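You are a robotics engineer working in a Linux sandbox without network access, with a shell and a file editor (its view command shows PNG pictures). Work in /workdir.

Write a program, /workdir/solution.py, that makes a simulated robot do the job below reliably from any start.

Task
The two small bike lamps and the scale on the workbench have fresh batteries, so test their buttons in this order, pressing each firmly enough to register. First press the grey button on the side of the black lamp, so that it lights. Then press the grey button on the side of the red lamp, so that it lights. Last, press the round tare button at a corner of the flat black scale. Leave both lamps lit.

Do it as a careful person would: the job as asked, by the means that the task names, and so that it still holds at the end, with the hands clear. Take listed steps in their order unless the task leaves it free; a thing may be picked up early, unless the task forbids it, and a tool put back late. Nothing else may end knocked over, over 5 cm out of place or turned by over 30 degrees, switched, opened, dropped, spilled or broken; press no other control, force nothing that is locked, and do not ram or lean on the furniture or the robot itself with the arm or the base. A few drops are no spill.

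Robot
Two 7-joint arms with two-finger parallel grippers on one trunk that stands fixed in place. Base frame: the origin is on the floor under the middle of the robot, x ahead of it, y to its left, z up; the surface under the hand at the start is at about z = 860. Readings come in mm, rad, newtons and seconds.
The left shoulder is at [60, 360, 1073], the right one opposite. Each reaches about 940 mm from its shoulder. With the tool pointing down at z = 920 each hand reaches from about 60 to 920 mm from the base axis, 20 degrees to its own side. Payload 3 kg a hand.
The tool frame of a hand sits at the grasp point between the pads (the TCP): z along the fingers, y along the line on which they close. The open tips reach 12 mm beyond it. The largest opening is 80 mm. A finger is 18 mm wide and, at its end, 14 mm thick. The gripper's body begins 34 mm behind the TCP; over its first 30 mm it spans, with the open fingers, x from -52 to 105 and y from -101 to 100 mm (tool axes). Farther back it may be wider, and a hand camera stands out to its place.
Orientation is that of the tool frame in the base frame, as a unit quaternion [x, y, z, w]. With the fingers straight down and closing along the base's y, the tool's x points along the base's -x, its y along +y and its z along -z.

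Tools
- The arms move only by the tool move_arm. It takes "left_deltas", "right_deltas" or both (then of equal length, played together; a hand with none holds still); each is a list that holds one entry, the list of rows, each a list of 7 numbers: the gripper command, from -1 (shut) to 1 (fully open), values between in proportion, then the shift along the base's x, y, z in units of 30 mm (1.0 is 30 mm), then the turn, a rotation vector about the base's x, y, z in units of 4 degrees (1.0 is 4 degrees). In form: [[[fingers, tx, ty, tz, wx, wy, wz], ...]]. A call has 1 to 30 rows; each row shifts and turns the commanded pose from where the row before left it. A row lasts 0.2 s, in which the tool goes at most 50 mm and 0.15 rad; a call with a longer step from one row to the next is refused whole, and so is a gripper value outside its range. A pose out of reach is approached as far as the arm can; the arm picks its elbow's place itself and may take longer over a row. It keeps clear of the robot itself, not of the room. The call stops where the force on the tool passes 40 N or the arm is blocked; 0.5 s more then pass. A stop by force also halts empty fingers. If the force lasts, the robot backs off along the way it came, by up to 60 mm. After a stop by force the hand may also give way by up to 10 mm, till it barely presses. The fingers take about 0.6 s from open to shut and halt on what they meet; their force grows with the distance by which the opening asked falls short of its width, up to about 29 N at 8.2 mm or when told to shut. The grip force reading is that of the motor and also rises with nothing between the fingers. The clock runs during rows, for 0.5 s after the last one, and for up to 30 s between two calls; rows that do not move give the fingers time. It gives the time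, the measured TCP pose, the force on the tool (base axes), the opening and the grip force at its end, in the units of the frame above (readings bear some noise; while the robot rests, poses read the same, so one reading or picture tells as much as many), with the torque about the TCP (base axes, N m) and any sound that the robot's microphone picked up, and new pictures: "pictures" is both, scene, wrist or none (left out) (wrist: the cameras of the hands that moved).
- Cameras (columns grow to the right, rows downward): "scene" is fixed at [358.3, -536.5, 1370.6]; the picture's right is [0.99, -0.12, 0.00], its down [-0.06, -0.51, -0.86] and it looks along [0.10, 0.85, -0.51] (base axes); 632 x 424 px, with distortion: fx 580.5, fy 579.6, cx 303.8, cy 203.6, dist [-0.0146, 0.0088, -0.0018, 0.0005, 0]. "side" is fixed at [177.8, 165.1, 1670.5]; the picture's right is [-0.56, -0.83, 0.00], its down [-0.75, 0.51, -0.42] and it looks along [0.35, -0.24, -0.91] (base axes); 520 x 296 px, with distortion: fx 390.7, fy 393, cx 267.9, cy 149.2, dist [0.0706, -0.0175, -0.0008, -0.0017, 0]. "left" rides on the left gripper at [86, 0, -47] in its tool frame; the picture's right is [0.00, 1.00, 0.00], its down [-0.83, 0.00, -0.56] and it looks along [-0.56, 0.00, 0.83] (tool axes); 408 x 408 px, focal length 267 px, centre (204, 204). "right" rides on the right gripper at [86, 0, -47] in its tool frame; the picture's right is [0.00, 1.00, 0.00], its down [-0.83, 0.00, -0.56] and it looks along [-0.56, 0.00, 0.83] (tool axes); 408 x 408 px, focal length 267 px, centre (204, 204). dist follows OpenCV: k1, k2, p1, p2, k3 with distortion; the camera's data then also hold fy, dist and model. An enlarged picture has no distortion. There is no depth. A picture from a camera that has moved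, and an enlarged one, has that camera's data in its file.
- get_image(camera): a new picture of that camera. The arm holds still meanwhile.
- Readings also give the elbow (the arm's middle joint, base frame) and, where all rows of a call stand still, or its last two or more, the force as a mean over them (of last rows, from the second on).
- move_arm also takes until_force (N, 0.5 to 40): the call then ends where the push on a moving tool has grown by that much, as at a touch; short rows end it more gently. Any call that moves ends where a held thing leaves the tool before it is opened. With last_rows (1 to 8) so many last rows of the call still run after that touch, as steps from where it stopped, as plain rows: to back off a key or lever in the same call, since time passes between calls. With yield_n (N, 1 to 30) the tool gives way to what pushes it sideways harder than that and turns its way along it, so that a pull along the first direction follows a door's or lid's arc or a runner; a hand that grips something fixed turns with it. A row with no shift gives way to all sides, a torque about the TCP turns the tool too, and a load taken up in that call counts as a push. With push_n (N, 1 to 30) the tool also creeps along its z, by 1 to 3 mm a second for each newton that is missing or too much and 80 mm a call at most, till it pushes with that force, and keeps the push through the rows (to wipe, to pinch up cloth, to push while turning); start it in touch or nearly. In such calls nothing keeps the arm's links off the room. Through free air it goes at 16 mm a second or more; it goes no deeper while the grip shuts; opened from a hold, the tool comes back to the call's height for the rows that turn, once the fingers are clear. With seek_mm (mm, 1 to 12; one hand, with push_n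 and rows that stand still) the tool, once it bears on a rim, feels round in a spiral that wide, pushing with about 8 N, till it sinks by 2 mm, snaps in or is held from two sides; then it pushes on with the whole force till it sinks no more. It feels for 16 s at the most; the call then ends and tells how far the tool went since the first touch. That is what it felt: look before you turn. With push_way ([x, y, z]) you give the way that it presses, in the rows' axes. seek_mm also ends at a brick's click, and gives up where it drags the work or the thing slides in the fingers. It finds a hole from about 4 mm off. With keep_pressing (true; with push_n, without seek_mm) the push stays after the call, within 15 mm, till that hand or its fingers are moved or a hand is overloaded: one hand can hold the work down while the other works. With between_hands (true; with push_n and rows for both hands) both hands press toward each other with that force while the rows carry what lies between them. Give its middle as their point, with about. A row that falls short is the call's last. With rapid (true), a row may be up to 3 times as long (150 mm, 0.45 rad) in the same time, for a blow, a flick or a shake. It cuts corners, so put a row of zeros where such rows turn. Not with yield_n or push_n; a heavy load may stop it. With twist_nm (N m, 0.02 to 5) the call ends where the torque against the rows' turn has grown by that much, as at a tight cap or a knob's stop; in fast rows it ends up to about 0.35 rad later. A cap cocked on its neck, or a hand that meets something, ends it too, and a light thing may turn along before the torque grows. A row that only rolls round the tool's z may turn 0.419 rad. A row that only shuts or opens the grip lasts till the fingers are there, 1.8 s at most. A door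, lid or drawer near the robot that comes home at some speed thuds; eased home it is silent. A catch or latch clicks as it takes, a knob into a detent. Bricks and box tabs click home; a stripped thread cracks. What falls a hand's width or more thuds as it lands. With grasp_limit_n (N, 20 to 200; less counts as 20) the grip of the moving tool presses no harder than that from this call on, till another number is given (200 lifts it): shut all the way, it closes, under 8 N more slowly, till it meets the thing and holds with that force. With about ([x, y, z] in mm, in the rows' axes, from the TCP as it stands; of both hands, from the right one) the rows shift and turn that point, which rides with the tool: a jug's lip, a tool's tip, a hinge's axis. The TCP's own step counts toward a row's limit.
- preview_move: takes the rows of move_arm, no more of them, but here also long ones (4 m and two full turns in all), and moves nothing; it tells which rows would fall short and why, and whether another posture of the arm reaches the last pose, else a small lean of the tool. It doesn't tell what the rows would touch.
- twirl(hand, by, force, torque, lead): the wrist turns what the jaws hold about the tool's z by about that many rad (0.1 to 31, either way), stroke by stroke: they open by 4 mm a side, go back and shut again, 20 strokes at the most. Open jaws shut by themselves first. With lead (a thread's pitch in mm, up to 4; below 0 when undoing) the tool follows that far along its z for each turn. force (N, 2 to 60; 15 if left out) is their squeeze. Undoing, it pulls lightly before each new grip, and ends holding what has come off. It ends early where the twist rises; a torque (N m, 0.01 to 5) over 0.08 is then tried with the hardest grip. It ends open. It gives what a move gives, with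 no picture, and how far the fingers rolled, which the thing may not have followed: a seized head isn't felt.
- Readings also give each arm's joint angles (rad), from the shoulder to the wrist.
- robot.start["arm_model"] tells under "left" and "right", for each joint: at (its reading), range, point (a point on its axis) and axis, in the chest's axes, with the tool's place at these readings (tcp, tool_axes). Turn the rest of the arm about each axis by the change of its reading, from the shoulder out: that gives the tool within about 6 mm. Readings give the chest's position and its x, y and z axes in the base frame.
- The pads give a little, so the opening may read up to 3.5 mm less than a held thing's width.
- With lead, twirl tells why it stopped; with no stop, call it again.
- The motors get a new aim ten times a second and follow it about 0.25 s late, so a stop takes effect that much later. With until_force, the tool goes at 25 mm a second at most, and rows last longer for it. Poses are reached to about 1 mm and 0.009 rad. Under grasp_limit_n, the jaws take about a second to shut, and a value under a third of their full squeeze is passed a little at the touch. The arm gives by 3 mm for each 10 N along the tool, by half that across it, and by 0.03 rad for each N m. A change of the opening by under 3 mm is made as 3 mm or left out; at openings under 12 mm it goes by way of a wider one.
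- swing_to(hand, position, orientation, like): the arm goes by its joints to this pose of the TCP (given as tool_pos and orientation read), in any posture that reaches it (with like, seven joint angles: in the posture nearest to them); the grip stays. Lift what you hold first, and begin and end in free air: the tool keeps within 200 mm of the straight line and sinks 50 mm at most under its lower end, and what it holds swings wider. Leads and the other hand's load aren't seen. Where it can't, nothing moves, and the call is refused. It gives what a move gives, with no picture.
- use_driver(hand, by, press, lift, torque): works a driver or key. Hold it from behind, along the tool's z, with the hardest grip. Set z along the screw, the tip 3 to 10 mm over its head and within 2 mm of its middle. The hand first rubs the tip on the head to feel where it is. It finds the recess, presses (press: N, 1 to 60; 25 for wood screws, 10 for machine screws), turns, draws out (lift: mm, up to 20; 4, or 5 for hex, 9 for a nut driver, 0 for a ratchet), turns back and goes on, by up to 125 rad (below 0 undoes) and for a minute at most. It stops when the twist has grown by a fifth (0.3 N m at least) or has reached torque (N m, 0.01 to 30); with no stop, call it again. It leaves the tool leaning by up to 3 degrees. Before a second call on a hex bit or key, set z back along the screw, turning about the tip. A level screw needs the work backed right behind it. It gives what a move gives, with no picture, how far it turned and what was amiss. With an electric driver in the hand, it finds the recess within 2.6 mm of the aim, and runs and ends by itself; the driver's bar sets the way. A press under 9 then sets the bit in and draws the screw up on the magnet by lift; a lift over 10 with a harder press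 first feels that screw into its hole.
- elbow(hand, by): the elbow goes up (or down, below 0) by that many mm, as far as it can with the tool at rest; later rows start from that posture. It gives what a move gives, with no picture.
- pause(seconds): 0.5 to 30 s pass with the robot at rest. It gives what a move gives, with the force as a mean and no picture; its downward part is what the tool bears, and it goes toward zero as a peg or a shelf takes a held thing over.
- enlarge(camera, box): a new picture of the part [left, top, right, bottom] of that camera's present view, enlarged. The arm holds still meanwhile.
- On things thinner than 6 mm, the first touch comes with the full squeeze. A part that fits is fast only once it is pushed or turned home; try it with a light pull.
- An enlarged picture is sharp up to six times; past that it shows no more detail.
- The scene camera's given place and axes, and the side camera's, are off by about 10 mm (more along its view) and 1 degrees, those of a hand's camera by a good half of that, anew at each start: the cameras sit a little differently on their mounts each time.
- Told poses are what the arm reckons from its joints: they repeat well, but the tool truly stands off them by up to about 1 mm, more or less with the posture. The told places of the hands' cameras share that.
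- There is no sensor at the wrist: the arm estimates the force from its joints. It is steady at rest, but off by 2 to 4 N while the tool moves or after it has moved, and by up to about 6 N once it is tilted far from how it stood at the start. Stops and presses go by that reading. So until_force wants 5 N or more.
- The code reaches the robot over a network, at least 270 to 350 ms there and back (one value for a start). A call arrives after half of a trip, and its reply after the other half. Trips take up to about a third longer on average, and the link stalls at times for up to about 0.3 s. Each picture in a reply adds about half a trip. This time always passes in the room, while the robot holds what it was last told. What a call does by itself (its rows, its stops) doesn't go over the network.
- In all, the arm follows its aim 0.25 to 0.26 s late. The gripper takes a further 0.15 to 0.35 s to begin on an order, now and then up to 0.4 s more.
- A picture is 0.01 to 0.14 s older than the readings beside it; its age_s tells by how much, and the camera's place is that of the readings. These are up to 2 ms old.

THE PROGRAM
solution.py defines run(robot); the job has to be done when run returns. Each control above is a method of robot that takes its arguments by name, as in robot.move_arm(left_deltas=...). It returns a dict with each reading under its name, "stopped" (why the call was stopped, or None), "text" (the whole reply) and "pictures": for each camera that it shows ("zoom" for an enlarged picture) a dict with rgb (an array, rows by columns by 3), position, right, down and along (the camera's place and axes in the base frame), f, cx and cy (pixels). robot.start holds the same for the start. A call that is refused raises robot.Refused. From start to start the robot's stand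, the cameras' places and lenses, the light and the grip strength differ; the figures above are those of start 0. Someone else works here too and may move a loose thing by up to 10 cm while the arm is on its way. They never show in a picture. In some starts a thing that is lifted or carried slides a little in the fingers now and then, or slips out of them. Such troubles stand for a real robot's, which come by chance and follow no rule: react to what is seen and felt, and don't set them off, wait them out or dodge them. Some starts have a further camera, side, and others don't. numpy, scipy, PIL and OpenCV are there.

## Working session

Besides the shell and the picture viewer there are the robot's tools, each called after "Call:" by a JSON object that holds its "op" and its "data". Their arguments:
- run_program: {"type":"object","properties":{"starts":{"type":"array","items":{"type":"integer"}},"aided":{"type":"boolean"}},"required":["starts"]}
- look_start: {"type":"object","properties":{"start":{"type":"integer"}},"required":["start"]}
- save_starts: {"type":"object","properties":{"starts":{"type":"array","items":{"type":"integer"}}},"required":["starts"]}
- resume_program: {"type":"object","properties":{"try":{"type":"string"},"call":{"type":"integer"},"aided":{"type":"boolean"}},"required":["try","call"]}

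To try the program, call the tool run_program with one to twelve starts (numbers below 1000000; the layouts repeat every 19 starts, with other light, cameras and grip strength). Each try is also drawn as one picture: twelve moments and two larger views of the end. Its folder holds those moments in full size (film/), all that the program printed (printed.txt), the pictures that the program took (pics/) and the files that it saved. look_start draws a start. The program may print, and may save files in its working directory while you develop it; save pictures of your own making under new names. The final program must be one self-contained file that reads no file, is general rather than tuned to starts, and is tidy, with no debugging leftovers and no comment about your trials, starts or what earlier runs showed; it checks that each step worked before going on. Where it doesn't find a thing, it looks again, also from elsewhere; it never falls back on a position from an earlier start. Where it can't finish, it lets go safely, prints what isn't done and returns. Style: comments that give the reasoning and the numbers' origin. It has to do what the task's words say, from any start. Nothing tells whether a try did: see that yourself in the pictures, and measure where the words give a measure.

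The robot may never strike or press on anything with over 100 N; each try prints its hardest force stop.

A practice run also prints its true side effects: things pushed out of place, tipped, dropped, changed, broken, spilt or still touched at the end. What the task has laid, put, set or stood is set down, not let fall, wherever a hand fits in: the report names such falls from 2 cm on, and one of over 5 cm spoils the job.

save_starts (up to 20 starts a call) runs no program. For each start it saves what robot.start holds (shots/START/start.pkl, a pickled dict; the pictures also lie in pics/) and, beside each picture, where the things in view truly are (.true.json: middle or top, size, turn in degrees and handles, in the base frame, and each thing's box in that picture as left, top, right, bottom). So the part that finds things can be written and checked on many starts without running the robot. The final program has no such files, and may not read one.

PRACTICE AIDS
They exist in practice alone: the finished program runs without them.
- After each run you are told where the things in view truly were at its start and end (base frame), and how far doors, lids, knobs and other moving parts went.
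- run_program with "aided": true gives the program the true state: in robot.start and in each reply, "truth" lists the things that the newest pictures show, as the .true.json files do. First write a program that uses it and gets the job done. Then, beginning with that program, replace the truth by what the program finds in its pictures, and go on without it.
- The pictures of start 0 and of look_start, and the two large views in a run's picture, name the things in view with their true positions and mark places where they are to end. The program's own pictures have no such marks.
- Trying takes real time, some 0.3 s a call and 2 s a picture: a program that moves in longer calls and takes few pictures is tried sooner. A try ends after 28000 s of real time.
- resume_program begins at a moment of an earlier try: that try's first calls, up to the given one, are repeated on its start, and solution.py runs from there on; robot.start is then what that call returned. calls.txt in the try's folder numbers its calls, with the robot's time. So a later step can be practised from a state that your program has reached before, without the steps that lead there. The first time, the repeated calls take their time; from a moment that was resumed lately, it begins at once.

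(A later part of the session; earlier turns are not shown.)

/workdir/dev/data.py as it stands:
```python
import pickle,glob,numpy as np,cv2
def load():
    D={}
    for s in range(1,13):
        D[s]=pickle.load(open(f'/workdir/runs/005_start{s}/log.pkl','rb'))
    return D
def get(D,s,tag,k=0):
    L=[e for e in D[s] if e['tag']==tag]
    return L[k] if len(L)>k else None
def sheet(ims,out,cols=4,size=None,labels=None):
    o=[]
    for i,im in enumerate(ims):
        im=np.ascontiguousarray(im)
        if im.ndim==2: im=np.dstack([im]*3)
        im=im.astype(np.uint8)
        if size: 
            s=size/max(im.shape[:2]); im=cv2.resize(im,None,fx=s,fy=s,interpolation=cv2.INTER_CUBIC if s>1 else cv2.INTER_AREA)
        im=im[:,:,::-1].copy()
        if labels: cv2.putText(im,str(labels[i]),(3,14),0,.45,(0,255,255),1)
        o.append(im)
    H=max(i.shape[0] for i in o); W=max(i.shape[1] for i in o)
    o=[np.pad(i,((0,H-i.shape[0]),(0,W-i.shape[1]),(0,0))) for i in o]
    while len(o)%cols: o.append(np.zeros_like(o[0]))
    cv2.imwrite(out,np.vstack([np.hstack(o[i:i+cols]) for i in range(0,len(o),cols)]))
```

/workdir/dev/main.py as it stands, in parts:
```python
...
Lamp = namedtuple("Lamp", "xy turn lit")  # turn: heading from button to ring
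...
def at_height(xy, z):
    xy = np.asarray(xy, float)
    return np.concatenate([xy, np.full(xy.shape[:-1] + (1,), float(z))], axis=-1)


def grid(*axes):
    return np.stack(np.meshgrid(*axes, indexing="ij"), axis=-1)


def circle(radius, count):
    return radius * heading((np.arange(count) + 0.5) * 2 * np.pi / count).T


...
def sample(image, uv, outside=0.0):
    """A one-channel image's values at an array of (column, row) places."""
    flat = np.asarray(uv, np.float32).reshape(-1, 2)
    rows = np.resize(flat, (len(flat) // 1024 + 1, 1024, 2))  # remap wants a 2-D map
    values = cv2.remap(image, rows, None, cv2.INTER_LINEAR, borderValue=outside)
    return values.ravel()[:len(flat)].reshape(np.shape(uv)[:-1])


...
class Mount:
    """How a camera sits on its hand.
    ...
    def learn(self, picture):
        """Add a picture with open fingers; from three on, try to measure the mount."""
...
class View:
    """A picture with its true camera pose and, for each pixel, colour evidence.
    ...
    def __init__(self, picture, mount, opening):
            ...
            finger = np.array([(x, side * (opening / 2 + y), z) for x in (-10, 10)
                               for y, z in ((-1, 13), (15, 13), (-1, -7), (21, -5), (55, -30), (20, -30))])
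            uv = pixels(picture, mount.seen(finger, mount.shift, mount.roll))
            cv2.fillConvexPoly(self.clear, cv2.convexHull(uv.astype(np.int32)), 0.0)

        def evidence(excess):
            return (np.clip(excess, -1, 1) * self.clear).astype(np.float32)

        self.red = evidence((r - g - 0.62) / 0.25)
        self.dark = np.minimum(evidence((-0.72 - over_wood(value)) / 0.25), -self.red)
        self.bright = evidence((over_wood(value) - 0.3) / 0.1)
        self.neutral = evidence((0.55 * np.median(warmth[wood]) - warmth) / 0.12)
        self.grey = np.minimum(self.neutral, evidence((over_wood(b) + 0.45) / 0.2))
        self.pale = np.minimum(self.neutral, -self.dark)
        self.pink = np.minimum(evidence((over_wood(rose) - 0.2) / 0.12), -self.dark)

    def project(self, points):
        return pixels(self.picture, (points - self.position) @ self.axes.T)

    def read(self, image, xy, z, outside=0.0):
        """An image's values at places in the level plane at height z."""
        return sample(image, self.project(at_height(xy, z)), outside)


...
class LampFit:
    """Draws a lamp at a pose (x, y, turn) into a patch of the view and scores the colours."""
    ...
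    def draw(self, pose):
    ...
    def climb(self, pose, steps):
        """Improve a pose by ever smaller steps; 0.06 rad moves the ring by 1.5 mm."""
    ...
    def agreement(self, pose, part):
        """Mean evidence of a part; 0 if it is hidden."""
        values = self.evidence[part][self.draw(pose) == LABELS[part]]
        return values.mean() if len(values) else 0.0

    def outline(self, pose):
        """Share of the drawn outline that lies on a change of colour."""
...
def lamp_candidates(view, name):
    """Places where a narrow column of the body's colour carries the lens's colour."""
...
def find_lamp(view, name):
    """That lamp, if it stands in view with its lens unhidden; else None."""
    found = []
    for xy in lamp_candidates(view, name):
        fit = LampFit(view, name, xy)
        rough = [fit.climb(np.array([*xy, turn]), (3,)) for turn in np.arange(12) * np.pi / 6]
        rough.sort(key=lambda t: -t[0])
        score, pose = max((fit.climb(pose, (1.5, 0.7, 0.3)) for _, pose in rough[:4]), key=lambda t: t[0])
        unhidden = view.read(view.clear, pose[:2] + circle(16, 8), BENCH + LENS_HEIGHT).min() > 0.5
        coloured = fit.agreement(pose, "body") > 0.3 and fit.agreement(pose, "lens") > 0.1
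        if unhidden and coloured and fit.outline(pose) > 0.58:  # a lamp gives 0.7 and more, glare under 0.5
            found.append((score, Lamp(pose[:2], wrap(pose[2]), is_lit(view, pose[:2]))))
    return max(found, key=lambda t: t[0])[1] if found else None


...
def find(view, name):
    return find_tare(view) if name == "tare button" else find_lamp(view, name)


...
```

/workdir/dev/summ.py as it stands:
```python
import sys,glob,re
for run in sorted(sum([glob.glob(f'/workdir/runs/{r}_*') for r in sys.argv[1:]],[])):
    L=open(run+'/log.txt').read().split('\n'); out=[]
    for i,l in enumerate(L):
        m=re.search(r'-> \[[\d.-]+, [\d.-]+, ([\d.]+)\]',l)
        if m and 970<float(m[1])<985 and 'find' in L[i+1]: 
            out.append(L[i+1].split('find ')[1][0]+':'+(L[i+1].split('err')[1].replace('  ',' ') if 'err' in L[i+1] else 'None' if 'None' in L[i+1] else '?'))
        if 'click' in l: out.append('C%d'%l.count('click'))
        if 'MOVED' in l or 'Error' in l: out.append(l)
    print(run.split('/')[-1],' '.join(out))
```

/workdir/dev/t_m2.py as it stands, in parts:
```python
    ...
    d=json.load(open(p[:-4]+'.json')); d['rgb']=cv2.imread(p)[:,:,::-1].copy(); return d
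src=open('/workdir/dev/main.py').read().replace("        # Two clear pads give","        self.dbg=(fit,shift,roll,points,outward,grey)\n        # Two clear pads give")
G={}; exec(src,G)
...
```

Call:
{"op": "run_program", "data": {"starts": [0,13,5032,5025,5021,9], "aided": true}}

```text
start 0: the program ran to its end; ended at 115 s after 49 calls; force stops 0; side effects: none; picture: runs/026_start0/film.png
truly, at the start (base frame, mm): front lamp button middle [555.0, 50.0, 912.0], slid to -0.0 (shut 0.0, open 2.0); rear lamp button middle [595.0, -90.0, 912.0], slid to -0.0 (shut 0.0, open 2.0); kitchen scale tare button middle [544.0, 165.0, 879.0], slid to -0.0 (shut 0.0, open 2.0); rear bike lamp middle [619.0, -90.0, 904.0], turned -90.0 degrees; kitchen scale middle [630.0, 220.0, 869.0], turned -90.0 degrees; front bike lamp middle [579.0, 50.0, 904.0], turned -90.0 degrees; brake lever arm middle [725.0, 307.0, 867.0], turned to -0.0 degrees (shut 0.0, open 32.0); brake lever screw middle [723.0, 369.0, 881.0], turned to 0.0 degrees (shut -720.0, open 760.0); brake lever middle [738.0, 373.0, 868.0], turned -164.0 degrees; cleaning brush middle [795.0, -90.0, 877.0], turned -5.0 degrees; sanding block middle [800.0, -190.0, 875.0], turned 0.0 degrees; sponge middle [790.0, 0.0, 876.0]; rack clamp bolt middle [859.0, 316.0, 879.0], turned to 0.0 degrees (shut -720.0, open 760.0); rack clamp middle [849.0, 332.0, 867.0], turned -60.0 degrees; stem bolt middle [799.0, 483.0, 905.0], turned to 0.0 degrees (shut -720.0, open 760.0); grease tin middle [785.0, -310.0, 871.0], turned -90.0 degrees
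truly, at the end (base frame, mm): front lamp button middle [553.0, 50.0, 912.0], slid to -0.0 (shut 0.0, open 2.0); rear lamp button middle [592.0, -90.0, 912.0], slid to -0.0 (shut 0.0, open 2.0); kitchen scale tare button middle [544.0, 165.0, 879.0], slid to -0.0 (shut 0.0, open 2.0); brake lever screw middle [723.0, 369.0, 881.0], turned to 0.0 degrees (shut -720.0, open 760.0); kitchen scale middle [630.0, 220.0, 869.0], turned -90.0 degrees; brake lever middle [738.0, 373.0, 868.0], turned -164.0 degrees; paint brush middle [755.0, -510.0, 868.0], turned -86.0 degrees; brake lever arm middle [725.0, 307.0, 867.0], turned to -0.0 degrees (shut 0.0, open 32.0)
truly, parts that move: front lamp button slides from 0 (shut) to 2 (open) mm: -0 at the start, -0 to 2 on the way, -0 at the end; rear lamp button slides from 0 (shut) to 2 (open) mm: -0 at the start, -0 to 2 on the way, -0 at the end; kitchen scale tare button slides from 0 (shut) to 2 (open) mm: -0 at the start, -0 to 1.6 on the way, -0 at the end; brake lever arm turns from 0 (shut) to 32 (open) degrees: -0 at the start, -0 to -0 on the way, -0 at the end; brake lever screw turns from -720 (shut) to 760 (open) degrees: 0 at the start, 0 to 0 on the way, 0 at the end; rack clamp bolt turns from -720 (shut) to 760 (open) degrees: 0 at the start, 0 to 0 on the way, 0 at the end; stem bolt turns from -720 (shut) to 760 (open) degrees: 0 at the start, 0 to 0 on the way, 0 at the end; tube drawer slides from 0 (shut) to 340 (open) mm: 0 at the start, 0 to 0 on the way, 0 at the end

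start 13: the program ran to its end; ended at 111 s after 49 calls; force stops 0; side effects: none; picture: runs/026_start13/film.png
truly, at the start (base frame, mm): front lamp button middle [605.0, 0.0, 912.0], slid to -0.0 (shut 0.0, open 2.0); rear lamp button middle [645.0, -140.0, 912.0], slid to -0.0 (shut 0.0, open 2.0); kitchen scale tare button middle [594.0, 115.0, 879.0], slid to -0.0 (shut 0.0, open 2.0); kitchen scale middle [680.0, 170.0, 869.0], turned -90.0 degrees; rear bike lamp middle [669.0, -140.0, 904.0], turned -90.0 degrees; brake lever screw middle [773.0, 319.0, 881.0], turned to 0.0 degrees (shut -720.0, open 760.0); brake lever arm middle [775.0, 257.0, 867.0], turned to -0.0 degrees (shut 0.0, open 32.0); brake lever middle [788.0, 323.0, 868.0], turned -164.0 degrees; front bike lamp middle [629.0, 0.0, 904.0], turned -90.0 degrees; stem bolt middle [849.0, 433.0, 905.0], turned to 0.0 degrees (shut -720.0, open 760.0); cleaning brush middle [845.0, -140.0, 877.0], turned -5.0 degrees; sanding block middle [850.0, -240.0, 875.0], turned 0.0 degrees; rack clamp middle [899.0, 282.0, 867.0], turned -60.0 degrees; rack clamp bolt middle [909.0, 266.0, 879.0], turned to 0.0 degrees (shut -720.0, open 760.0); grease tin middle [835.0, -360.0, 871.0], turned -90.0 degrees; handlebar stem middle [836.0, 494.0, 880.0], turned -78.0 degrees
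truly, at the end (base frame, mm): front lamp button middle [601.0, 0.0, 912.0], slid to -0.0 (shut 0.0, open 2.0); rear lamp button middle [643.0, -140.0, 912.0], slid to -0.0 (shut 0.0, open 2.0); kitchen scale tare button middle [594.0, 115.0, 879.0], slid to -0.0 (shut 0.0, open 2.0)
truly, parts that move: front lamp button slides from 0 (shut) to 2 (open) mm: -0 at the start, -0 to 2 on the way, -0 at the end; rear lamp button slides from 0 (shut) to 2 (open) mm: -0 at the start, -0 to 2 on the way, -0 at the end; kitchen scale tare button slides from 0 (shut) to 2 (open) mm: -0 at the start, -0 to 1.6 on the way, -0 at the end; brake lever screw turns from -720 (shut) to 760 (open) degrees: 0 at the start, 0 to 0 on the way, 0 at the end; brake lever arm turns from 0 (shut) to 32 (open) degrees: -0 at the start, -0 to -0 on the way, -0 at the end; stem bolt turns from -720 (shut) to 760 (open) degrees: 0 at the start, 0 to 0 on the way, 0 at the end; rack clamp bolt turns from -720 (shut) to 760 (open) degrees: 0 at the start, 0 to 0 on the way, 0 at the end; tube drawer slides from 0 (shut) to 340 (open) mm: 0 at the start, 0 to 0 on the way, 0 at the end

start 5032: the program ran to its end; ended at 114 s after 49 calls; force stops 0; side effects: none; picture: runs/026_start5032/film.png
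truly, at the start (base frame, mm): front lamp button middle [605.0, 0.0, 912.0], slid to -0.0 (shut 0.0, open 2.0); rear lamp button middle [645.0, -140.0, 912.0], slid to -0.0 (shut 0.0, open 2.0); kitchen scale tare button middle [594.0, 115.0, 879.0], slid to -0.0 (shut 0.0, open 2.0); rear bike lamp middle [669.0, -140.0, 904.0], turned -90.0 degrees; kitchen scale middle [680.0, 170.0, 869.0], turned -90.0 degrees; front bike lamp middle [629.0, 0.0, 904.0], turned -90.0 degrees; brake lever arm middle [775.0, 257.0, 867.0], turned to -0.0 degrees (shut 0.0, open 32.0); brake lever screw middle [773.0, 319.0, 881.0], turned to 0.0 degrees (shut -720.0, open 760.0); brake lever middle [788.0, 323.0, 868.0], turned -164.0 degrees; sanding block middle [850.0, -240.0, 875.0], turned 0.0 degrees; tube drawer middle [691.0, 30.0, 734.0], slid to 0.0 (shut 0.0, open 340.0); cleaning brush middle [845.0, -140.0, 877.0], turned -5.0 degrees; grease tin middle [835.0, -360.0, 871.0], turned -90.0 degrees; sponge middle [840.0, -50.0, 876.0]
truly, at the end (base frame, mm): front lamp button middle [604.0, 0.0, 912.0], slid to -0.0 (shut 0.0, open 2.0); rear lamp button middle [642.0, -140.0, 912.0], slid to -0.0 (shut 0.0, open 2.0); kitchen scale tare button middle [594.0, 115.0, 879.0], slid to -0.0 (shut 0.0, open 2.0)
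truly, parts that move: front lamp button slides from 0 (shut) to 2 (open) mm: -0 at the start, -0 to 2 on the way, -0 at the end; rear lamp button slides from 0 (shut) to 2 (open) mm: -0 at the start, -0 to 2 on the way, -0 at the end; kitchen scale tare button slides from 0 (shut) to 2 (open) mm: -0 at the start, -0 to 1.6 on the way, -0 at the end; brake lever arm turns from 0 (shut) to 32 (open) degrees: -0 at the start, -0 to -0 on the way, -0 at the end; brake lever screw turns from -720 (shut) to 760 (open) degrees: 0 at the start, 0 to 0 on the way, 0 at the end; tube drawer slides from 0 (shut) to 340 (open) mm: 0 at the start, 0 to 0 on the way, 0 at the end

start 5025: the program ran to its end; ended at 115 s after 49 calls; force stops 0; side effects: none; picture: runs/026_start5025/film.png
truly, at the start (base frame, mm): front lamp button middle [555.0, 50.0, 912.0], slid to -0.0 (shut 0.0, open 2.0); rear lamp button middle [595.0, -90.0, 912.0], slid to -0.0 (shut 0.0, open 2.0); kitchen scale tare button middle [544.0, 165.0, 879.0], slid to -0.0 (shut 0.0, open 2.0); kitchen scale middle [630.0, 220.0, 869.0], turned -90.0 degrees; front bike lamp middle [579.0, 50.0, 904.0], turned -90.0 degrees; brake lever arm middle [725.0, 307.0, 867.0], turned to -0.0 degrees (shut 0.0, open 32.0); rear bike lamp middle [619.0, -90.0, 904.0], turned -90.0 degrees; brake lever screw middle [723.0, 369.0, 881.0], turned to 0.0 degrees (shut -720.0, open 760.0); brake lever middle [738.0, 373.0, 868.0], turned -164.0 degrees; rack clamp bolt middle [859.0, 316.0, 879.0], turned to 0.0 degrees (shut -720.0, open 760.0); rack clamp middle [849.0, 332.0, 867.0], turned -60.0 degrees; stem bolt middle [799.0, 483.0, 905.0], turned to 0.0 degrees (shut -720.0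, open 760.0); grease tin middle [785.0, -310.0, 871.0], turned -90.0 degrees; sanding block middle [800.0, -190.0, 875.0], turned 0.0 degrees; sponge middle [790.0, 0.0, 876.0]; tube drawer middle [641.0, 80.0, 734.0], slid to 0.0 (shut 0.0, open 340.0)
truly, at the end (base frame, mm): front lamp button middle [553.0, 49.0, 912.0], slid to -0.0 (shut 0.0, open 2.0); rear lamp button middle [595.0, -91.0, 912.0], slid to -0.0 (shut 0.0, open 2.0); kitchen scale tare button middle [544.0, 165.0, 879.0], slid to -0.0 (shut 0.0, open 2.0); brake lever screw middle [723.0, 369.0, 881.0], turned to 0.0 degrees (shut -720.0, open 760.0); kitchen scale middle [630.0, 220.0, 869.0], turned -90.0 degrees; brake lever middle [738.0, 373.0, 868.0], turned -164.0 degrees; paint brush middle [755.0, -510.0, 868.0], turned -86.0 degrees; brake lever arm middle [725.0, 307.0, 867.0], turned to -0.0 degrees (shut 0.0, open 32.0)
truly, parts that move: front lamp button slides from 0 (shut) to 2 (open) mm: -0 at the start, -0 to 2 on the way, -0 at the end; rear lamp button slides from 0 (shut) to 2 (open) mm: -0 at the start, -0 to 2 on the way, -0 at the end; kitchen scale tare button slides from 0 (shut) to 2 (open) mm: -0 at the start, -0 to 1.6 on the way, -0 at the end; brake lever arm turns from 0 (shut) to 32 (open) degrees: -0 at the start, -0 to -0 on the way, -0 at the end; brake lever screw turns from -720 (shut) to 760 (open) degrees: 0 at the start, 0 to 0 on the way, 0 at the end; rack clamp bolt turns from -720 (shut) to 760 (open) degrees: 0 at the start, 0 to 0 on the way, 0 at the end; stem bolt turns from -720 (shut) to 760 (open) degrees: 0 at the start, 0 to 0 on the way, 0 at the end; tube drawer slides from 0 (shut) to 340 (open) mm: 0 at the start, 0 to 0 on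 the way, 0 at the end

start 5021: the program ran to its end; ended at 117 s after 49 calls; force stops 0; side effects: none; picture: runs/026_start5021/film.png
truly, at the start (base frame, mm): front lamp button middle [605.0, 0.0, 912.0], slid to -0.0 (shut 0.0, open 2.0); rear lamp button middle [645.0, -140.0, 912.0], slid to -0.0 (shut 0.0, open 2.0); kitchen scale tare button middle [594.0, 115.0, 879.0], slid to -0.0 (shut 0.0, open 2.0); kitchen scale middle [680.0, 170.0, 869.0], turned -90.0 degrees; front bike lamp middle [629.0, 0.0, 904.0], turned -90.0 degrees; rear bike lamp middle [669.0, -140.0, 904.0], turned -90.0 degrees; brake lever arm middle [775.0, 257.0, 867.0], turned to -0.0 degrees (shut 0.0, open 32.0); brake lever screw middle [773.0, 319.0, 881.0], turned to 0.0 degrees (shut -720.0, open 760.0); brake lever middle [788.0, 323.0, 868.0], turned -164.0 degrees; rack clamp bolt middle [909.0, 266.0, 879.0], turned to 0.0 degrees (shut -720.0, open 760.0); tube drawer middle [691.0, 30.0, 734.0], slid to 0.0 (shut 0.0, open 340.0); rack clamp middle [899.0, 282.0, 867.0], turned -60.0 degrees; sponge middle [840.0, -50.0, 876.0]; sanding block middle [850.0, -240.0, 875.0], turned 0.0 degrees; cleaning brush middle [845.0, -140.0, 877.0], turned -5.0 degrees; grease tin middle [835.0, -360.0, 871.0], turned -90.0 degrees
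truly, at the end (base frame, mm): front lamp button middle [603.0, 0.0, 912.0], slid to -0.0 (shut 0.0, open 2.0); rear lamp button middle [643.0, -140.0, 912.0], slid to -0.0 (shut 0.0, open 2.0); kitchen scale tare button middle [594.0, 115.0, 879.0], slid to -0.0 (shut 0.0, open 2.0)
truly, parts that move: front lamp button slides from 0 (shut) to 2 (open) mm: -0 at the start, -0 to 2 on the way, -0 at the end; rear lamp button slides from 0 (shut) to 2 (open) mm: -0 at the start, -0 to 2 on the way, -0 at the end; kitchen scale tare button slides from 0 (shut) to 2 (open) mm: -0 at the start, -0 to 1.6 on the way, -0 at the end; brake lever arm turns from 0 (shut) to 32 (open) degrees: -0 at the start, -0 to -0 on the way, -0 at the end; brake lever screw turns from -720 (shut) to 760 (open) degrees: 0 at the start, 0 to 0 on the way, 0 at the end; rack clamp bolt turns from -720 (shut) to 760 (open) degrees: 0 at the start, 0 to 0 on the way, 0 at the end; tube drawer slides from 0 (shut) to 340 (open) mm: 0 at the start, 0 to 0 on the way, 0 at the end

start 9: the program ran to its end; ended at 112 s after 49 calls; force stops 0; side effects: none; picture: runs/026_start9/film.png
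truly, at the start (base frame, mm): front lamp button middle [555.0, 50.0, 912.0], slid to -0.0 (shut 0.0, open 2.0); rear lamp button middle [595.0, -90.0, 912.0], slid to -0.0 (shut 0.0, open 2.0); kitchen scale tare button middle [544.0, 165.0, 879.0], slid to -0.0 (shut 0.0, open 2.0); kitchen scale middle [630.0, 220.0, 869.0], turned -90.0 degrees; brake lever screw middle [723.0, 369.0, 881.0], turned to 0.0 degrees (shut -720.0, open 760.0); brake lever arm middle [725.0, 307.0, 867.0], turned to -0.0 degrees (shut 0.0, open 32.0); rear bike lamp middle [619.0, -90.0, 904.0], turned -90.0 degrees; brake lever middle [738.0, 373.0, 868.0], turned -164.0 degrees; grease tin middle [785.0, -310.0, 871.0], turned -90.0 degrees; sanding block middle [800.0, -190.0, 875.0], turned 0.0 degrees; front bike lamp middle [579.0, 50.0, 904.0], turned -90.0 degrees; cleaning brush middle [795.0, -90.0, 877.0], turned -5.0 degrees; stem bolt middle [799.0, 483.0, 905.0], turned to 0.0 degrees (shut -720.0, open 760.0); paint brush middle [755.0, -510.0, 868.0], turned -86.0 degrees; nut middle [895.0, -195.0, 864.0], turned 10.0 degrees; rack clamp bolt middle [859.0, 316.0, 879.0], turned to 0.0 degrees (shut -720.0, open 760.0)
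truly, at the end (base frame, mm): front lamp button middle [554.0, 50.0, 912.0], slid to -0.0 (shut 0.0, open 2.0); rear lamp button middle [592.0, -90.0, 912.0], slid to -0.0 (shut 0.0, open 2.0); kitchen scale tare button middle [544.0, 165.0, 879.0], slid to -0.0 (shut 0.0, open 2.0); brake lever screw middle [723.0, 369.0, 881.0], turned to 0.0 degrees (shut -720.0, open 760.0); kitchen scale middle [630.0, 220.0, 869.0], turned -90.0 degrees; brake lever middle [738.0, 373.0, 868.0], turned -164.0 degrees; paint brush middle [755.0, -510.0, 868.0], turned -86.0 degrees; brake lever arm middle [725.0, 307.0, 867.0], turned to -0.0 degrees (shut 0.0, open 32.0)
truly, parts that move: front lamp button slides from 0 (shut) to 2 (open) mm: -0 at the start, -0 to 2 on the way, -0 at the end; rear lamp button slides from 0 (shut) to 2 (open) mm: -0 at the start, -0 to 2 on the way, -0 at the end; kitchen scale tare button slides from 0 (shut) to 2 (open) mm: -0 at the start, -0 to 1.7 on the way, -0 at the end; brake lever screw turns from -720 (shut) to 760 (open) degrees: 0 at the start, 0 to 0 on the way, 0 at the end; brake lever arm turns from 0 (shut) to 32 (open) degrees: -0 at the start, -0 to -0 on the way, -0 at the end; stem bolt turns from -720 (shut) to 760 (open) degrees: 0 at the start, 0 to 0 on the way, 0 at the end; rack clamp bolt turns from -720 (shut) to 760 (open) degrees: 0 at the start, 0 to 0 on the way, 0 at the end; tube drawer slides from 0 (shut) to 340 (open) mm: 0 at the start, 0 to 0 on the way, 0 at the end
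```

```bash
cd /workdir && python3 dev/summ.py 024
```

```text
(no output)
```

```bash
cd /workdir && python3 dev/summ.py 026; cat > dev/ends.py <<'EOF'
"""Contact sheet: for each run the program's last two lookout pictures, cropped to the lamps and the display."""
import sys,glob,json,numpy as np,cv2
sys.path.insert(0,'/workdir/dev')
from data import sheet
ims=[];lab=[]
for run in sorted(sum([glob.glob(f'/workdir/runs/{r}_*') for r in sys.argv[1:]],[])):
    p=[q for q in sorted(glob.glob(run+'/pics/*_left.png'))][-1]
    im=cv2.imread(p)[:,:,::-1]
    ims.append(im[85:255,30:330]); lab.append(run.split('start')[1])
sheet(ims,'/workdir/dev/o.png',cols=3,size=400,labels=lab)
EOF
python3 dev/ends.py 026
```

```text
026_start0 b: [0.8 0.3] 0.0 C1 b: [0.1 0.2] -0.4 r: [-0.7 -0.6] 0.8 C1 r: [-1.7 -0.3] 0.9 t: [ 0.6 -0.1] C1 t: [ 0.6 -0.1]
026_start13 b: [-1.2 -1. ] -1.5 C1 b: [-1.2 -0.7] -2.1 r: [ 1.2 -1.9] 0.9 C1 r: [ 0.8 -1.5] 0.9 t: [-0.4 -2.1] C1 t: [-1.5 -1. ]
026_start5021 b: [0.1 0. ] -1.4 C1 b: [-0.3 0.1] -1.5 r: [-0.2 -2.7] 0.9 C1 r: [-0.7 -2.1] 1.3 t: [ 0.1 -0.1] C1 t: [-0.8 -0.1]
026_start5025 b: [ 0.7 -2. ] 0.9 C1 b: [-0.2 -2.1] -1.1 r: [ 1.3 -1. ] 1.8 C1 r: [ 0.7 -1. ] 3.2 t: [ 0.6 -1.1] C1 t: [ 0.6 -1.6]
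026_start5032 b: [ 0.9 -0.4] -1.0 C1 b: [ 0.2 -0.7] -0.4 r: [-0.6 -1. ] 0.0 C1 r: [-0.8 -0.5] 0.0 t: [ 0.1 -1.1] C1 t: [ 0. -1.]
026_start9 b: [ 1.8 -1.7] -1.0 C1 b: [ 1.7 -1.7] 0.0 r: [0. 0.1] -0.1 C1 r: [-1.  0.1] 2.4 t: [ 0.5 -1. ] C1 t: [ 1.5 -1. ]
```

View /workdir/dev/o.png

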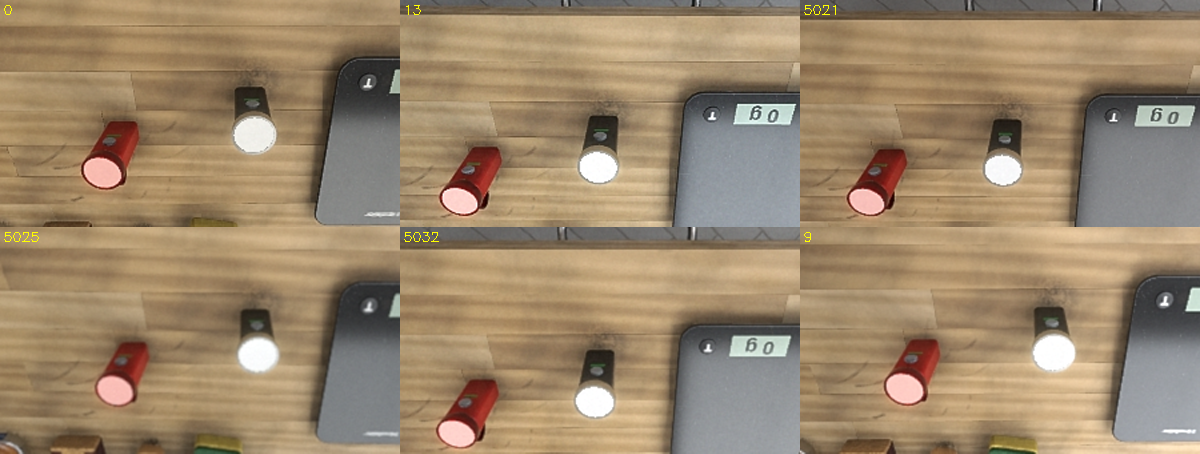

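```bash
cd /workdir && cat > dev/t_shots.py <<'EOF'
import sys,glob,pickle,json,numpy as np,cv2
sys.path.insert(0,'/workdir/dev')
import main as M
from data import sheet
from scipy.spatial.transform import Rotation
from multiprocessing import Pool
K={'black lamp':'front bike lamp','red lamp':'rear bike lamp','tare button':'kitchen scale tare button'}
def one(d):
    st=pickle.load(open(d,'rb')); s=d.split('/')[-2]; T={}
    for f in glob.glob(d[:-9]+'pics/*.true.json'):
        j=json.load(open(f))
        for t in (j if isinstance(j,list) else j['things']): T[t['name']]=t
    b=None
    for n,o in (('front bike lamp',(0,0)),('rear bike lamp',(40,-140)),('kitchen scale tare button',(-35,115))):
        if n in T: b=np.array(T[n]['centre'][:2])-o
    P={'black lamp':b+[-9.5,0],'red lamp':b+[30.5,-140],'tare button':b+[-35,115]}; out=[]
    for h in ('left','right'):
        p=st['pictures'][h]; m=M.Mount(p,np.array(st[h+'_tool_pos']),Rotation.from_quat(st[h+'_orientation']).as_matrix())
        m.pictures*=5; m.learn(p); v=M.View(p,m,80)
        for n in K:
            t=M.find(v,n); xy=P[n]
            pts=np.vstack([M.at_height(xy+M.circle(24,12),945),M.at_height(xy+M.circle(20,12),860)]) if 'lamp' in n else M.at_height(xy+np.array([[-18,-14],[18,-14],[-18,92],[18,92]]),880)
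            uv=v.project(pts); vis=((uv>2)&(uv<405)).all() and M.sample(v.clear,uv).min()>.5
            e=None if t is None else np.linalg.norm(t.xy-xy)
            out.append((s+h[0],n,vis,e,None if t is None else bool(t[-1]),None if t is None or 'tare' in n else abs(t.turn)))
    return out
if __name__=='__main__':
    R=sum(Pool(2).map(one,sorted(glob.glob('/workdir/shots/*/start.pkl'))),[])
    for n in K:
        r=[x for x in R if x[1]==n]; f=[x for x in r if x[3] is not None]
        print(n,'visible',sum(x[2] for x in r),'missed',[x[0] for x in r if x[2] and x[3] is None],'found',len(f),'far off',[(x[0],round(x[3])) for x in f if x[3]>10],'on',[x[0] for x in f if x[4]],'turn',[(x[0],round(x[5],2)) for x in f if x[5] and x[5]>.25])
EOF
time python3 dev/t_shots.py
```

```text
black lamp visible 6 missed [] found 13 far off [('5006l', 503), ('5010l', 13)] on [] turn [('5006l', np.float64(0.45))]
red lamp visible 50 missed ['5006r', '5012r', '5033r', '6r'] found 48 far off [] on [] turn []
tare button visible 55 missed [] found 58 far off [] on [] turn []
real	1m34.039s
user	2m31.880s
sys	0m20.563s
```

```bash
cd /workdir && cat > dev/t_s2.py <<'EOF'
import sys,pickle,numpy as np,cv2
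sys.path.insert(0,'/workdir/dev')
import main as M
from data import sheet
from scipy.spatial.transform import Rotation
ims=[]; L=sys.argv[1:]
for a in L:
    n={'b':'black lamp','r':'red lamp'}[a[0]]; h={'l':'left','r':'right'}[a[-1]]
    st=pickle.load(open(f'/workdir/shots/{a[1:-1]}/start.pkl','rb')); p=st['pictures'][h]
    m=M.Mount(p,np.array(st[h+'_tool_pos']),Rotation.from_quat(st[h+'_orientation']).as_matrix()); m.pictures*=5; m.learn(p); v=M.View(p,m,80); im=p['rgb'].copy()
    for xy in M.lamp_candidates(v,n):
        fit=M.LampFit(v,n,xy); rough=sorted([fit.climb(np.array([*xy,t]),(3,)) for t in np.arange(12)*np.pi/6],key=lambda t:-t[0])
        sc,pose=max((fit.climb(q,(1.5,.7,.3)) for _,q in rough[:4]),key=lambda t:t[0])
        print(a,pose.round(1),int(sc),{k:round(float(fit.agreement(pose,k)),2) for k in ('body','lens','ring','button')},round(fit.outline(pose),2))
        for u in v.project(M.at_height(pose[:2]+M.circle(19,16),945)): cv2.circle(im,tuple(u.astype(int)),1,(0,255,255),-1)
    ims.append(im)
sheet(ims,'/workdir/dev/o.png',cols=3,labels=L)
EOF
python3 dev/t_s2.py b5006l r5006r r5012r r5033r r6r b5010l
```

```text
b5006l [7.88e+02 5.03e+02 5.00e-01] 3094 {'body': 0.64, 'lens': 0.72, 'ring': 0.0, 'button': 1.46} 0.59
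b5006l [786.  501.2   3.1] 2970 {'body': 0.54, 'lens': 0.65, 'ring': 0.72, 'button': 0.0} 0.47
r5012r [ 6.595e+02 -1.400e+02  1.000e-01] 2715 {'body': 0.25, 'lens': 1.0, 'ring': -0.05, 'button': 0.5} 1.0
r5012r [ 7.995e+02 -4.868e+02 -7.000e-01] -848 {'body': -0.13, 'lens': 0.3, 'ring': 0.0, 'button': -0.5} 0.4
r5033r [ 6.566e+02 -1.398e+02  2.000e-01] 2875 {'body': 0.2, 'lens': 0.99, 'ring': 0.32, 'button': 0.36} 1.0
r5033r [ 797.5 -529.5    5.4] 260 {'body': 0.06, 'lens': 0.0, 'ring': 0.0, 'button': 0.0} 0.08
b5010l [ 6.09e+02  7.30e+00 -1.00e-01] 3581 {'body': 0.89, 'lens': 0.57, 'ring': 0.53, 'button': 0.42} 0.87
```

View /workdir/dev/o.png

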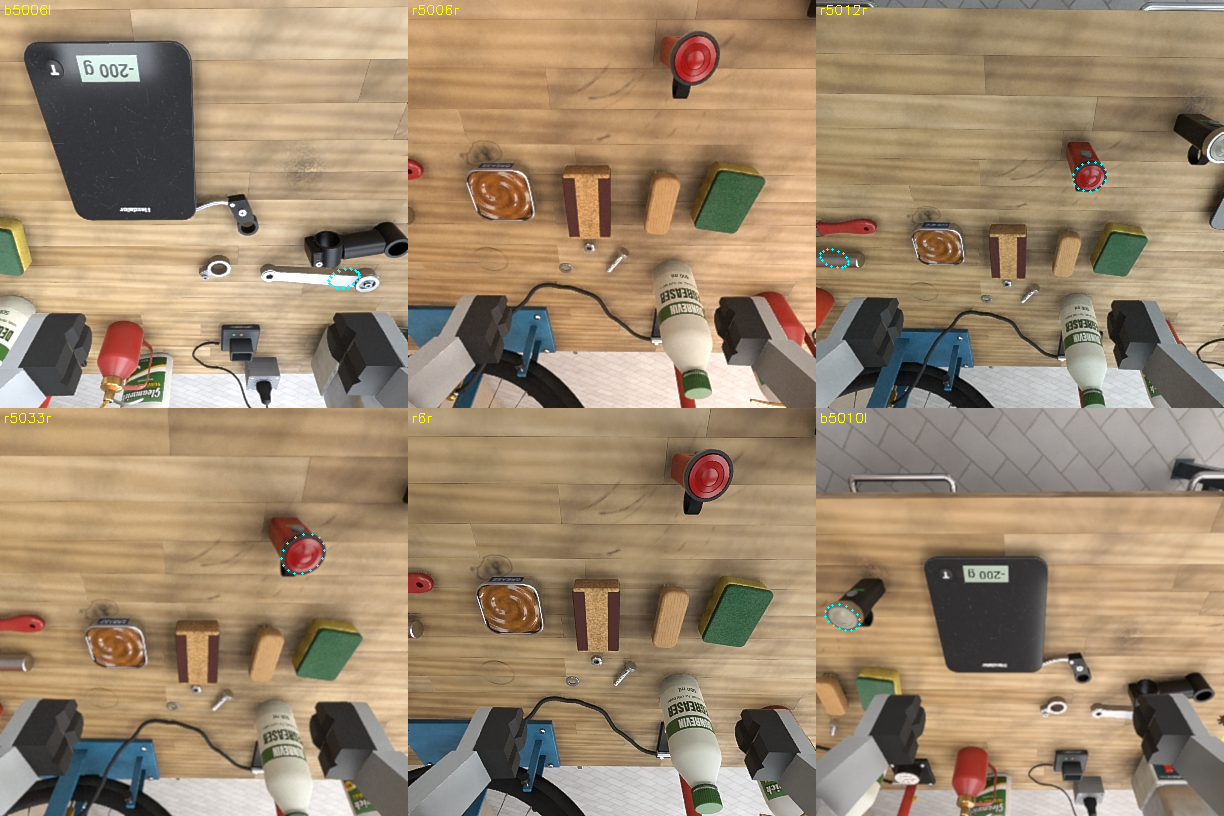

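```bash
cd /workdir && cat > dev/t_red.py <<'EOF'
import sys,glob,pickle,json,numpy as np,cv2
sys.path.insert(0,'/workdir/dev')
import main as M
from scipy.spatial.transform import Rotation
from multiprocessing import Pool
def one(d):
    st=pickle.load(open(d,'rb')); s=d.split('/')[-2]; h='right'
    j=json.load(open(d[:-9]+'pics/000_right.true.json')); T={t['name']:t for t in (j if isinstance(j,list) else j['things'])}
    if 'rear bike lamp' not in T: return None
    xy=np.array(T['rear bike lamp']['centre'][:2])-[9.5,0]
    p=st['pictures'][h]; m=M.Mount(p,np.array(st[h+'_tool_pos']),Rotation.from_quat(st[h+'_orientation']).as_matrix())
    m.pictures*=5; m.learn(p); v=M.View(p,m,80); r,g,b=v.channels
    fit=M.LampFit(v,'red lamp',xy); sc,pose=fit.climb(np.array([*xy,0]),(1.5,.7)); lab=fit.draw(pose)
    uv=fit.origin+M.grid(*[np.arange(200)]*2)[...,::-1]/fit.zoom
    body=cv2.erode((lab==1).astype(np.uint8),np.ones((5,5)))>0
    if body.sum()<200: return None
    wood=(r-b>=min(.25,np.percentile(r-b,70)))&(r-g<=max(.5,np.percentile(r-g,80)))
    rg=M.sample(r-g,uv)[body]; rose=M.sample(r-2*g+b,uv)[body]
    return s,*np.percentile((r-g)[wood],[50,99]),*np.percentile(rg,[20,50]),*np.percentile((r-2*g+b)[wood],[50,99]),*np.percentile(rose,[20,50])
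if __name__=='__main__':
    R=[x for x in Pool(2).map(one,sorted(glob.glob('/workdir/shots/*/start.pkl'))) if x]
    A=np.array([x[1:] for x in R]); np.set_printoptions(precision=2,suppress=True,linewidth=150)
    print(len(A),'cols: wood rg 50,99 | body rg 20,50 | wood rose 50,99 | body rose 20,50'); print(np.percentile(A,[0,10,50,90,100],axis=0))
    B=np.c_[A[:,1:4]-A[:,[0]],A[:,5:8]-A[:,[4]]]; print('over wood'); print(np.percentile(B,[0,10,50,90,100],axis=0))
    for i in np.argsort(A[:,3])[:5]: print(R[i][0],A[i])
EOF
python3 dev/t_red.py
```

```text
59 cols: wood rg 50,99 | body rg 20,50 | wood rose 50,99 | body rose 20,50
[[ 0.08  0.34  0.    0.68 -0.15  0.07  0.    0.31]
 [ 0.14  0.39  0.69  0.82 -0.11  0.09  0.39  0.55]
 [ 0.17  0.42  0.81  0.98 -0.1   0.12  0.49  0.72]
 [ 0.2   0.44  0.91  1.07 -0.07  0.18  0.61  0.82]
 [ 0.23  0.46  0.98  1.11 -0.04  0.3   0.69  0.86]]
over wood
[[ 0.2  -0.17  0.46  0.16  0.11  0.38]
 [ 0.23  0.52  0.66  0.18  0.49  0.66]
 [ 0.25  0.64  0.81  0.22  0.6   0.81]
 [ 0.26  0.73  0.89  0.28  0.7   0.91]
 [ 0.28  0.8   0.91  0.4   0.78  0.94]]
5003 [ 0.17  0.44  0.    0.68 -0.11  0.16  0.    0.38]
5006 [ 0.23  0.45  0.64  0.69 -0.08  0.1   0.27  0.31]
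6 [ 0.15  0.43  0.66  0.71 -0.11  0.3   0.34  0.38]
5033 [ 0.17  0.43  0.66  0.74 -0.1   0.15  0.33  0.44]
5017 [ 0.15  0.41  0.73  0.8  -0.1   0.13  0.43  0.52]
```

```bash
cd /workdir && python3 - <<'EOF'
s=open('dev/main.py').read()
def rep(a,b):
    global s
    assert s.count(a)==1,a
    s=s.replace(a,b)
rep("evidence((r - g - 0.62) / 0.25)","evidence((r - g - 0.56) / 0.22)")
rep("""        if unhidden and coloured and fit.outline(pose) > 0.58:  # a lamp gives 0.7 and more, glare under 0.5
            found.append((score, Lamp(""","""        outline = fit.outline(pose)  # a lamp gives 0.7 and more, glare or clutter under 0.6
        if unhidden and coloured and outline > 0.62:
            found.append((score * outline, Lamp(""")
open('dev/main.py','w').write(s)
EOF
cp dev/main.py solution.py; python3 dev/t_shots.py; cd dev; python3 t_all.py 2>&1 | grep lamp | cut -c1-110
```

```text
black lamp visible 6 missed [] found 12 far off [('5010l', 13)] on [] turn []
red lamp visible 50 missed ['5006r', '6r'] found 50 far off [] on [] turn []
tare button visible 55 missed [] found 58 far off [] on [] turn []
black lamp start          5/24 mean [-1.4 -0.7  0.5] max [3.9 2.1 4.2] ---o--o---o--o-------o--
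black lamp survey         12/12 mean [-1.1  0.  -0.4] max [5.3 2.7 2.2] oooooooooooo
black lamp hover_front    12/12 mean [-0.1  0.3  1.5] max [1.6 1.9 5.5] oooooooooooo
black lamp low_front      12/12 mean [-0.6  0.1 -0.1] max [2.2 1.8 2.4] oooooooooooo
black lamp lowlit_front   12/12 mean [-0.5  0.4 -0.1] max [2.2 1.8 3. ] LoLLLLoLLoLL
black lamp hoverlit_front 12/12 mean [-0.1  0.4  1.5] max [2.  1.7 5.3] LoLLLLoLLoLL
black lamp hover_rear     12/12 mean [-1.  -0.8 -8. ] max [4.1 4.6 9.4] LoLLLLoLLoLL
black lamp low_rear       4/12 mean [-1.1 -0.1 -2.8] max [ 3.   0.3 11.3] -o--L-o--o--
black lamp lowlit_rear    3/12 mean [-1.   0.5  1.4] max [1.8 0.8 3.3] -o--L-o-----
black lamp hoverlit_rear  12/12 mean [-0.9 -0.8 -7.8] max [ 4.1  4.  10. ] LoLLLLoLLoLL
black lamp survey_scale   12/12 mean [-1.2 -0.8 -5.7] max [4.7 3.5 9.4] LoLLLLoLLoLL
black lamp surveylit      12/12 mean [-1.4 -0.7 -2. ] max [4.8 4.  5.6] LoLLLLoLLoLL
red lamp start          9/24 mean [-1.5  0.1  4. ] max [4.4 2.  6.6] -o-o-o-o-----o-o---o-o-o
red lamp park           1/24 mean [-1.5 -5.3  2. ] max [1.5 5.3 2. ] -----------------------o
red lamp survey         11/12 mean [-1.  -0.2 -4.4] max [7.  3.8 6.6] oooooo-ooooo
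red lamp hover_front    3/12 mean [-2.1  2.   0.1] max [3.3 2.8 1. ] --o--o--o---
red lamp hoverlit_front 3/12 mean [-2.6  2.  -0.4] max [4.4 2.9 1. ] --o--o--o---
red lamp hover_rear     12/12 mean [-0.5 -0.2  2.3] max [2.5 2.  5.3] oooooooooooo
red lamp low_rear       12/12 mean [-0.8 -0.3  0.1] max [2.2 1.6 2.9] oooooooooooo
red lamp lowlit_rear    11/12 mean [-0.7  0.4  2.2] max [2.2 1.3 2.8] LLLLLLoLLLL-
red lamp hoverlit_rear  11/12 mean [-0.6  0.4  3.8] max [2.2 1.7 5.2] LLLLLLoLLLL-
red lamp surveylit      11/12 mean [-1.7 -0.7 -4.5] max [6.2 3.8 6.6] LLLLLLoLLLL-
```

```bash
cd /workdir && cp dev/main.py solution.py && (python3 -m pyflakes solution.py 2>&1 | head -5); awk 'length>120' solution.py | wc -l; wc -l solution.py; grep -nE "open\(|pickle|truth|debug" solution.py; md5sum solution.py
```

```text
python3.13: No module named pyflakes
0
721 solution.py
524592fa93bbe7ba93e304cf8cd6ea8b  solution.py
```

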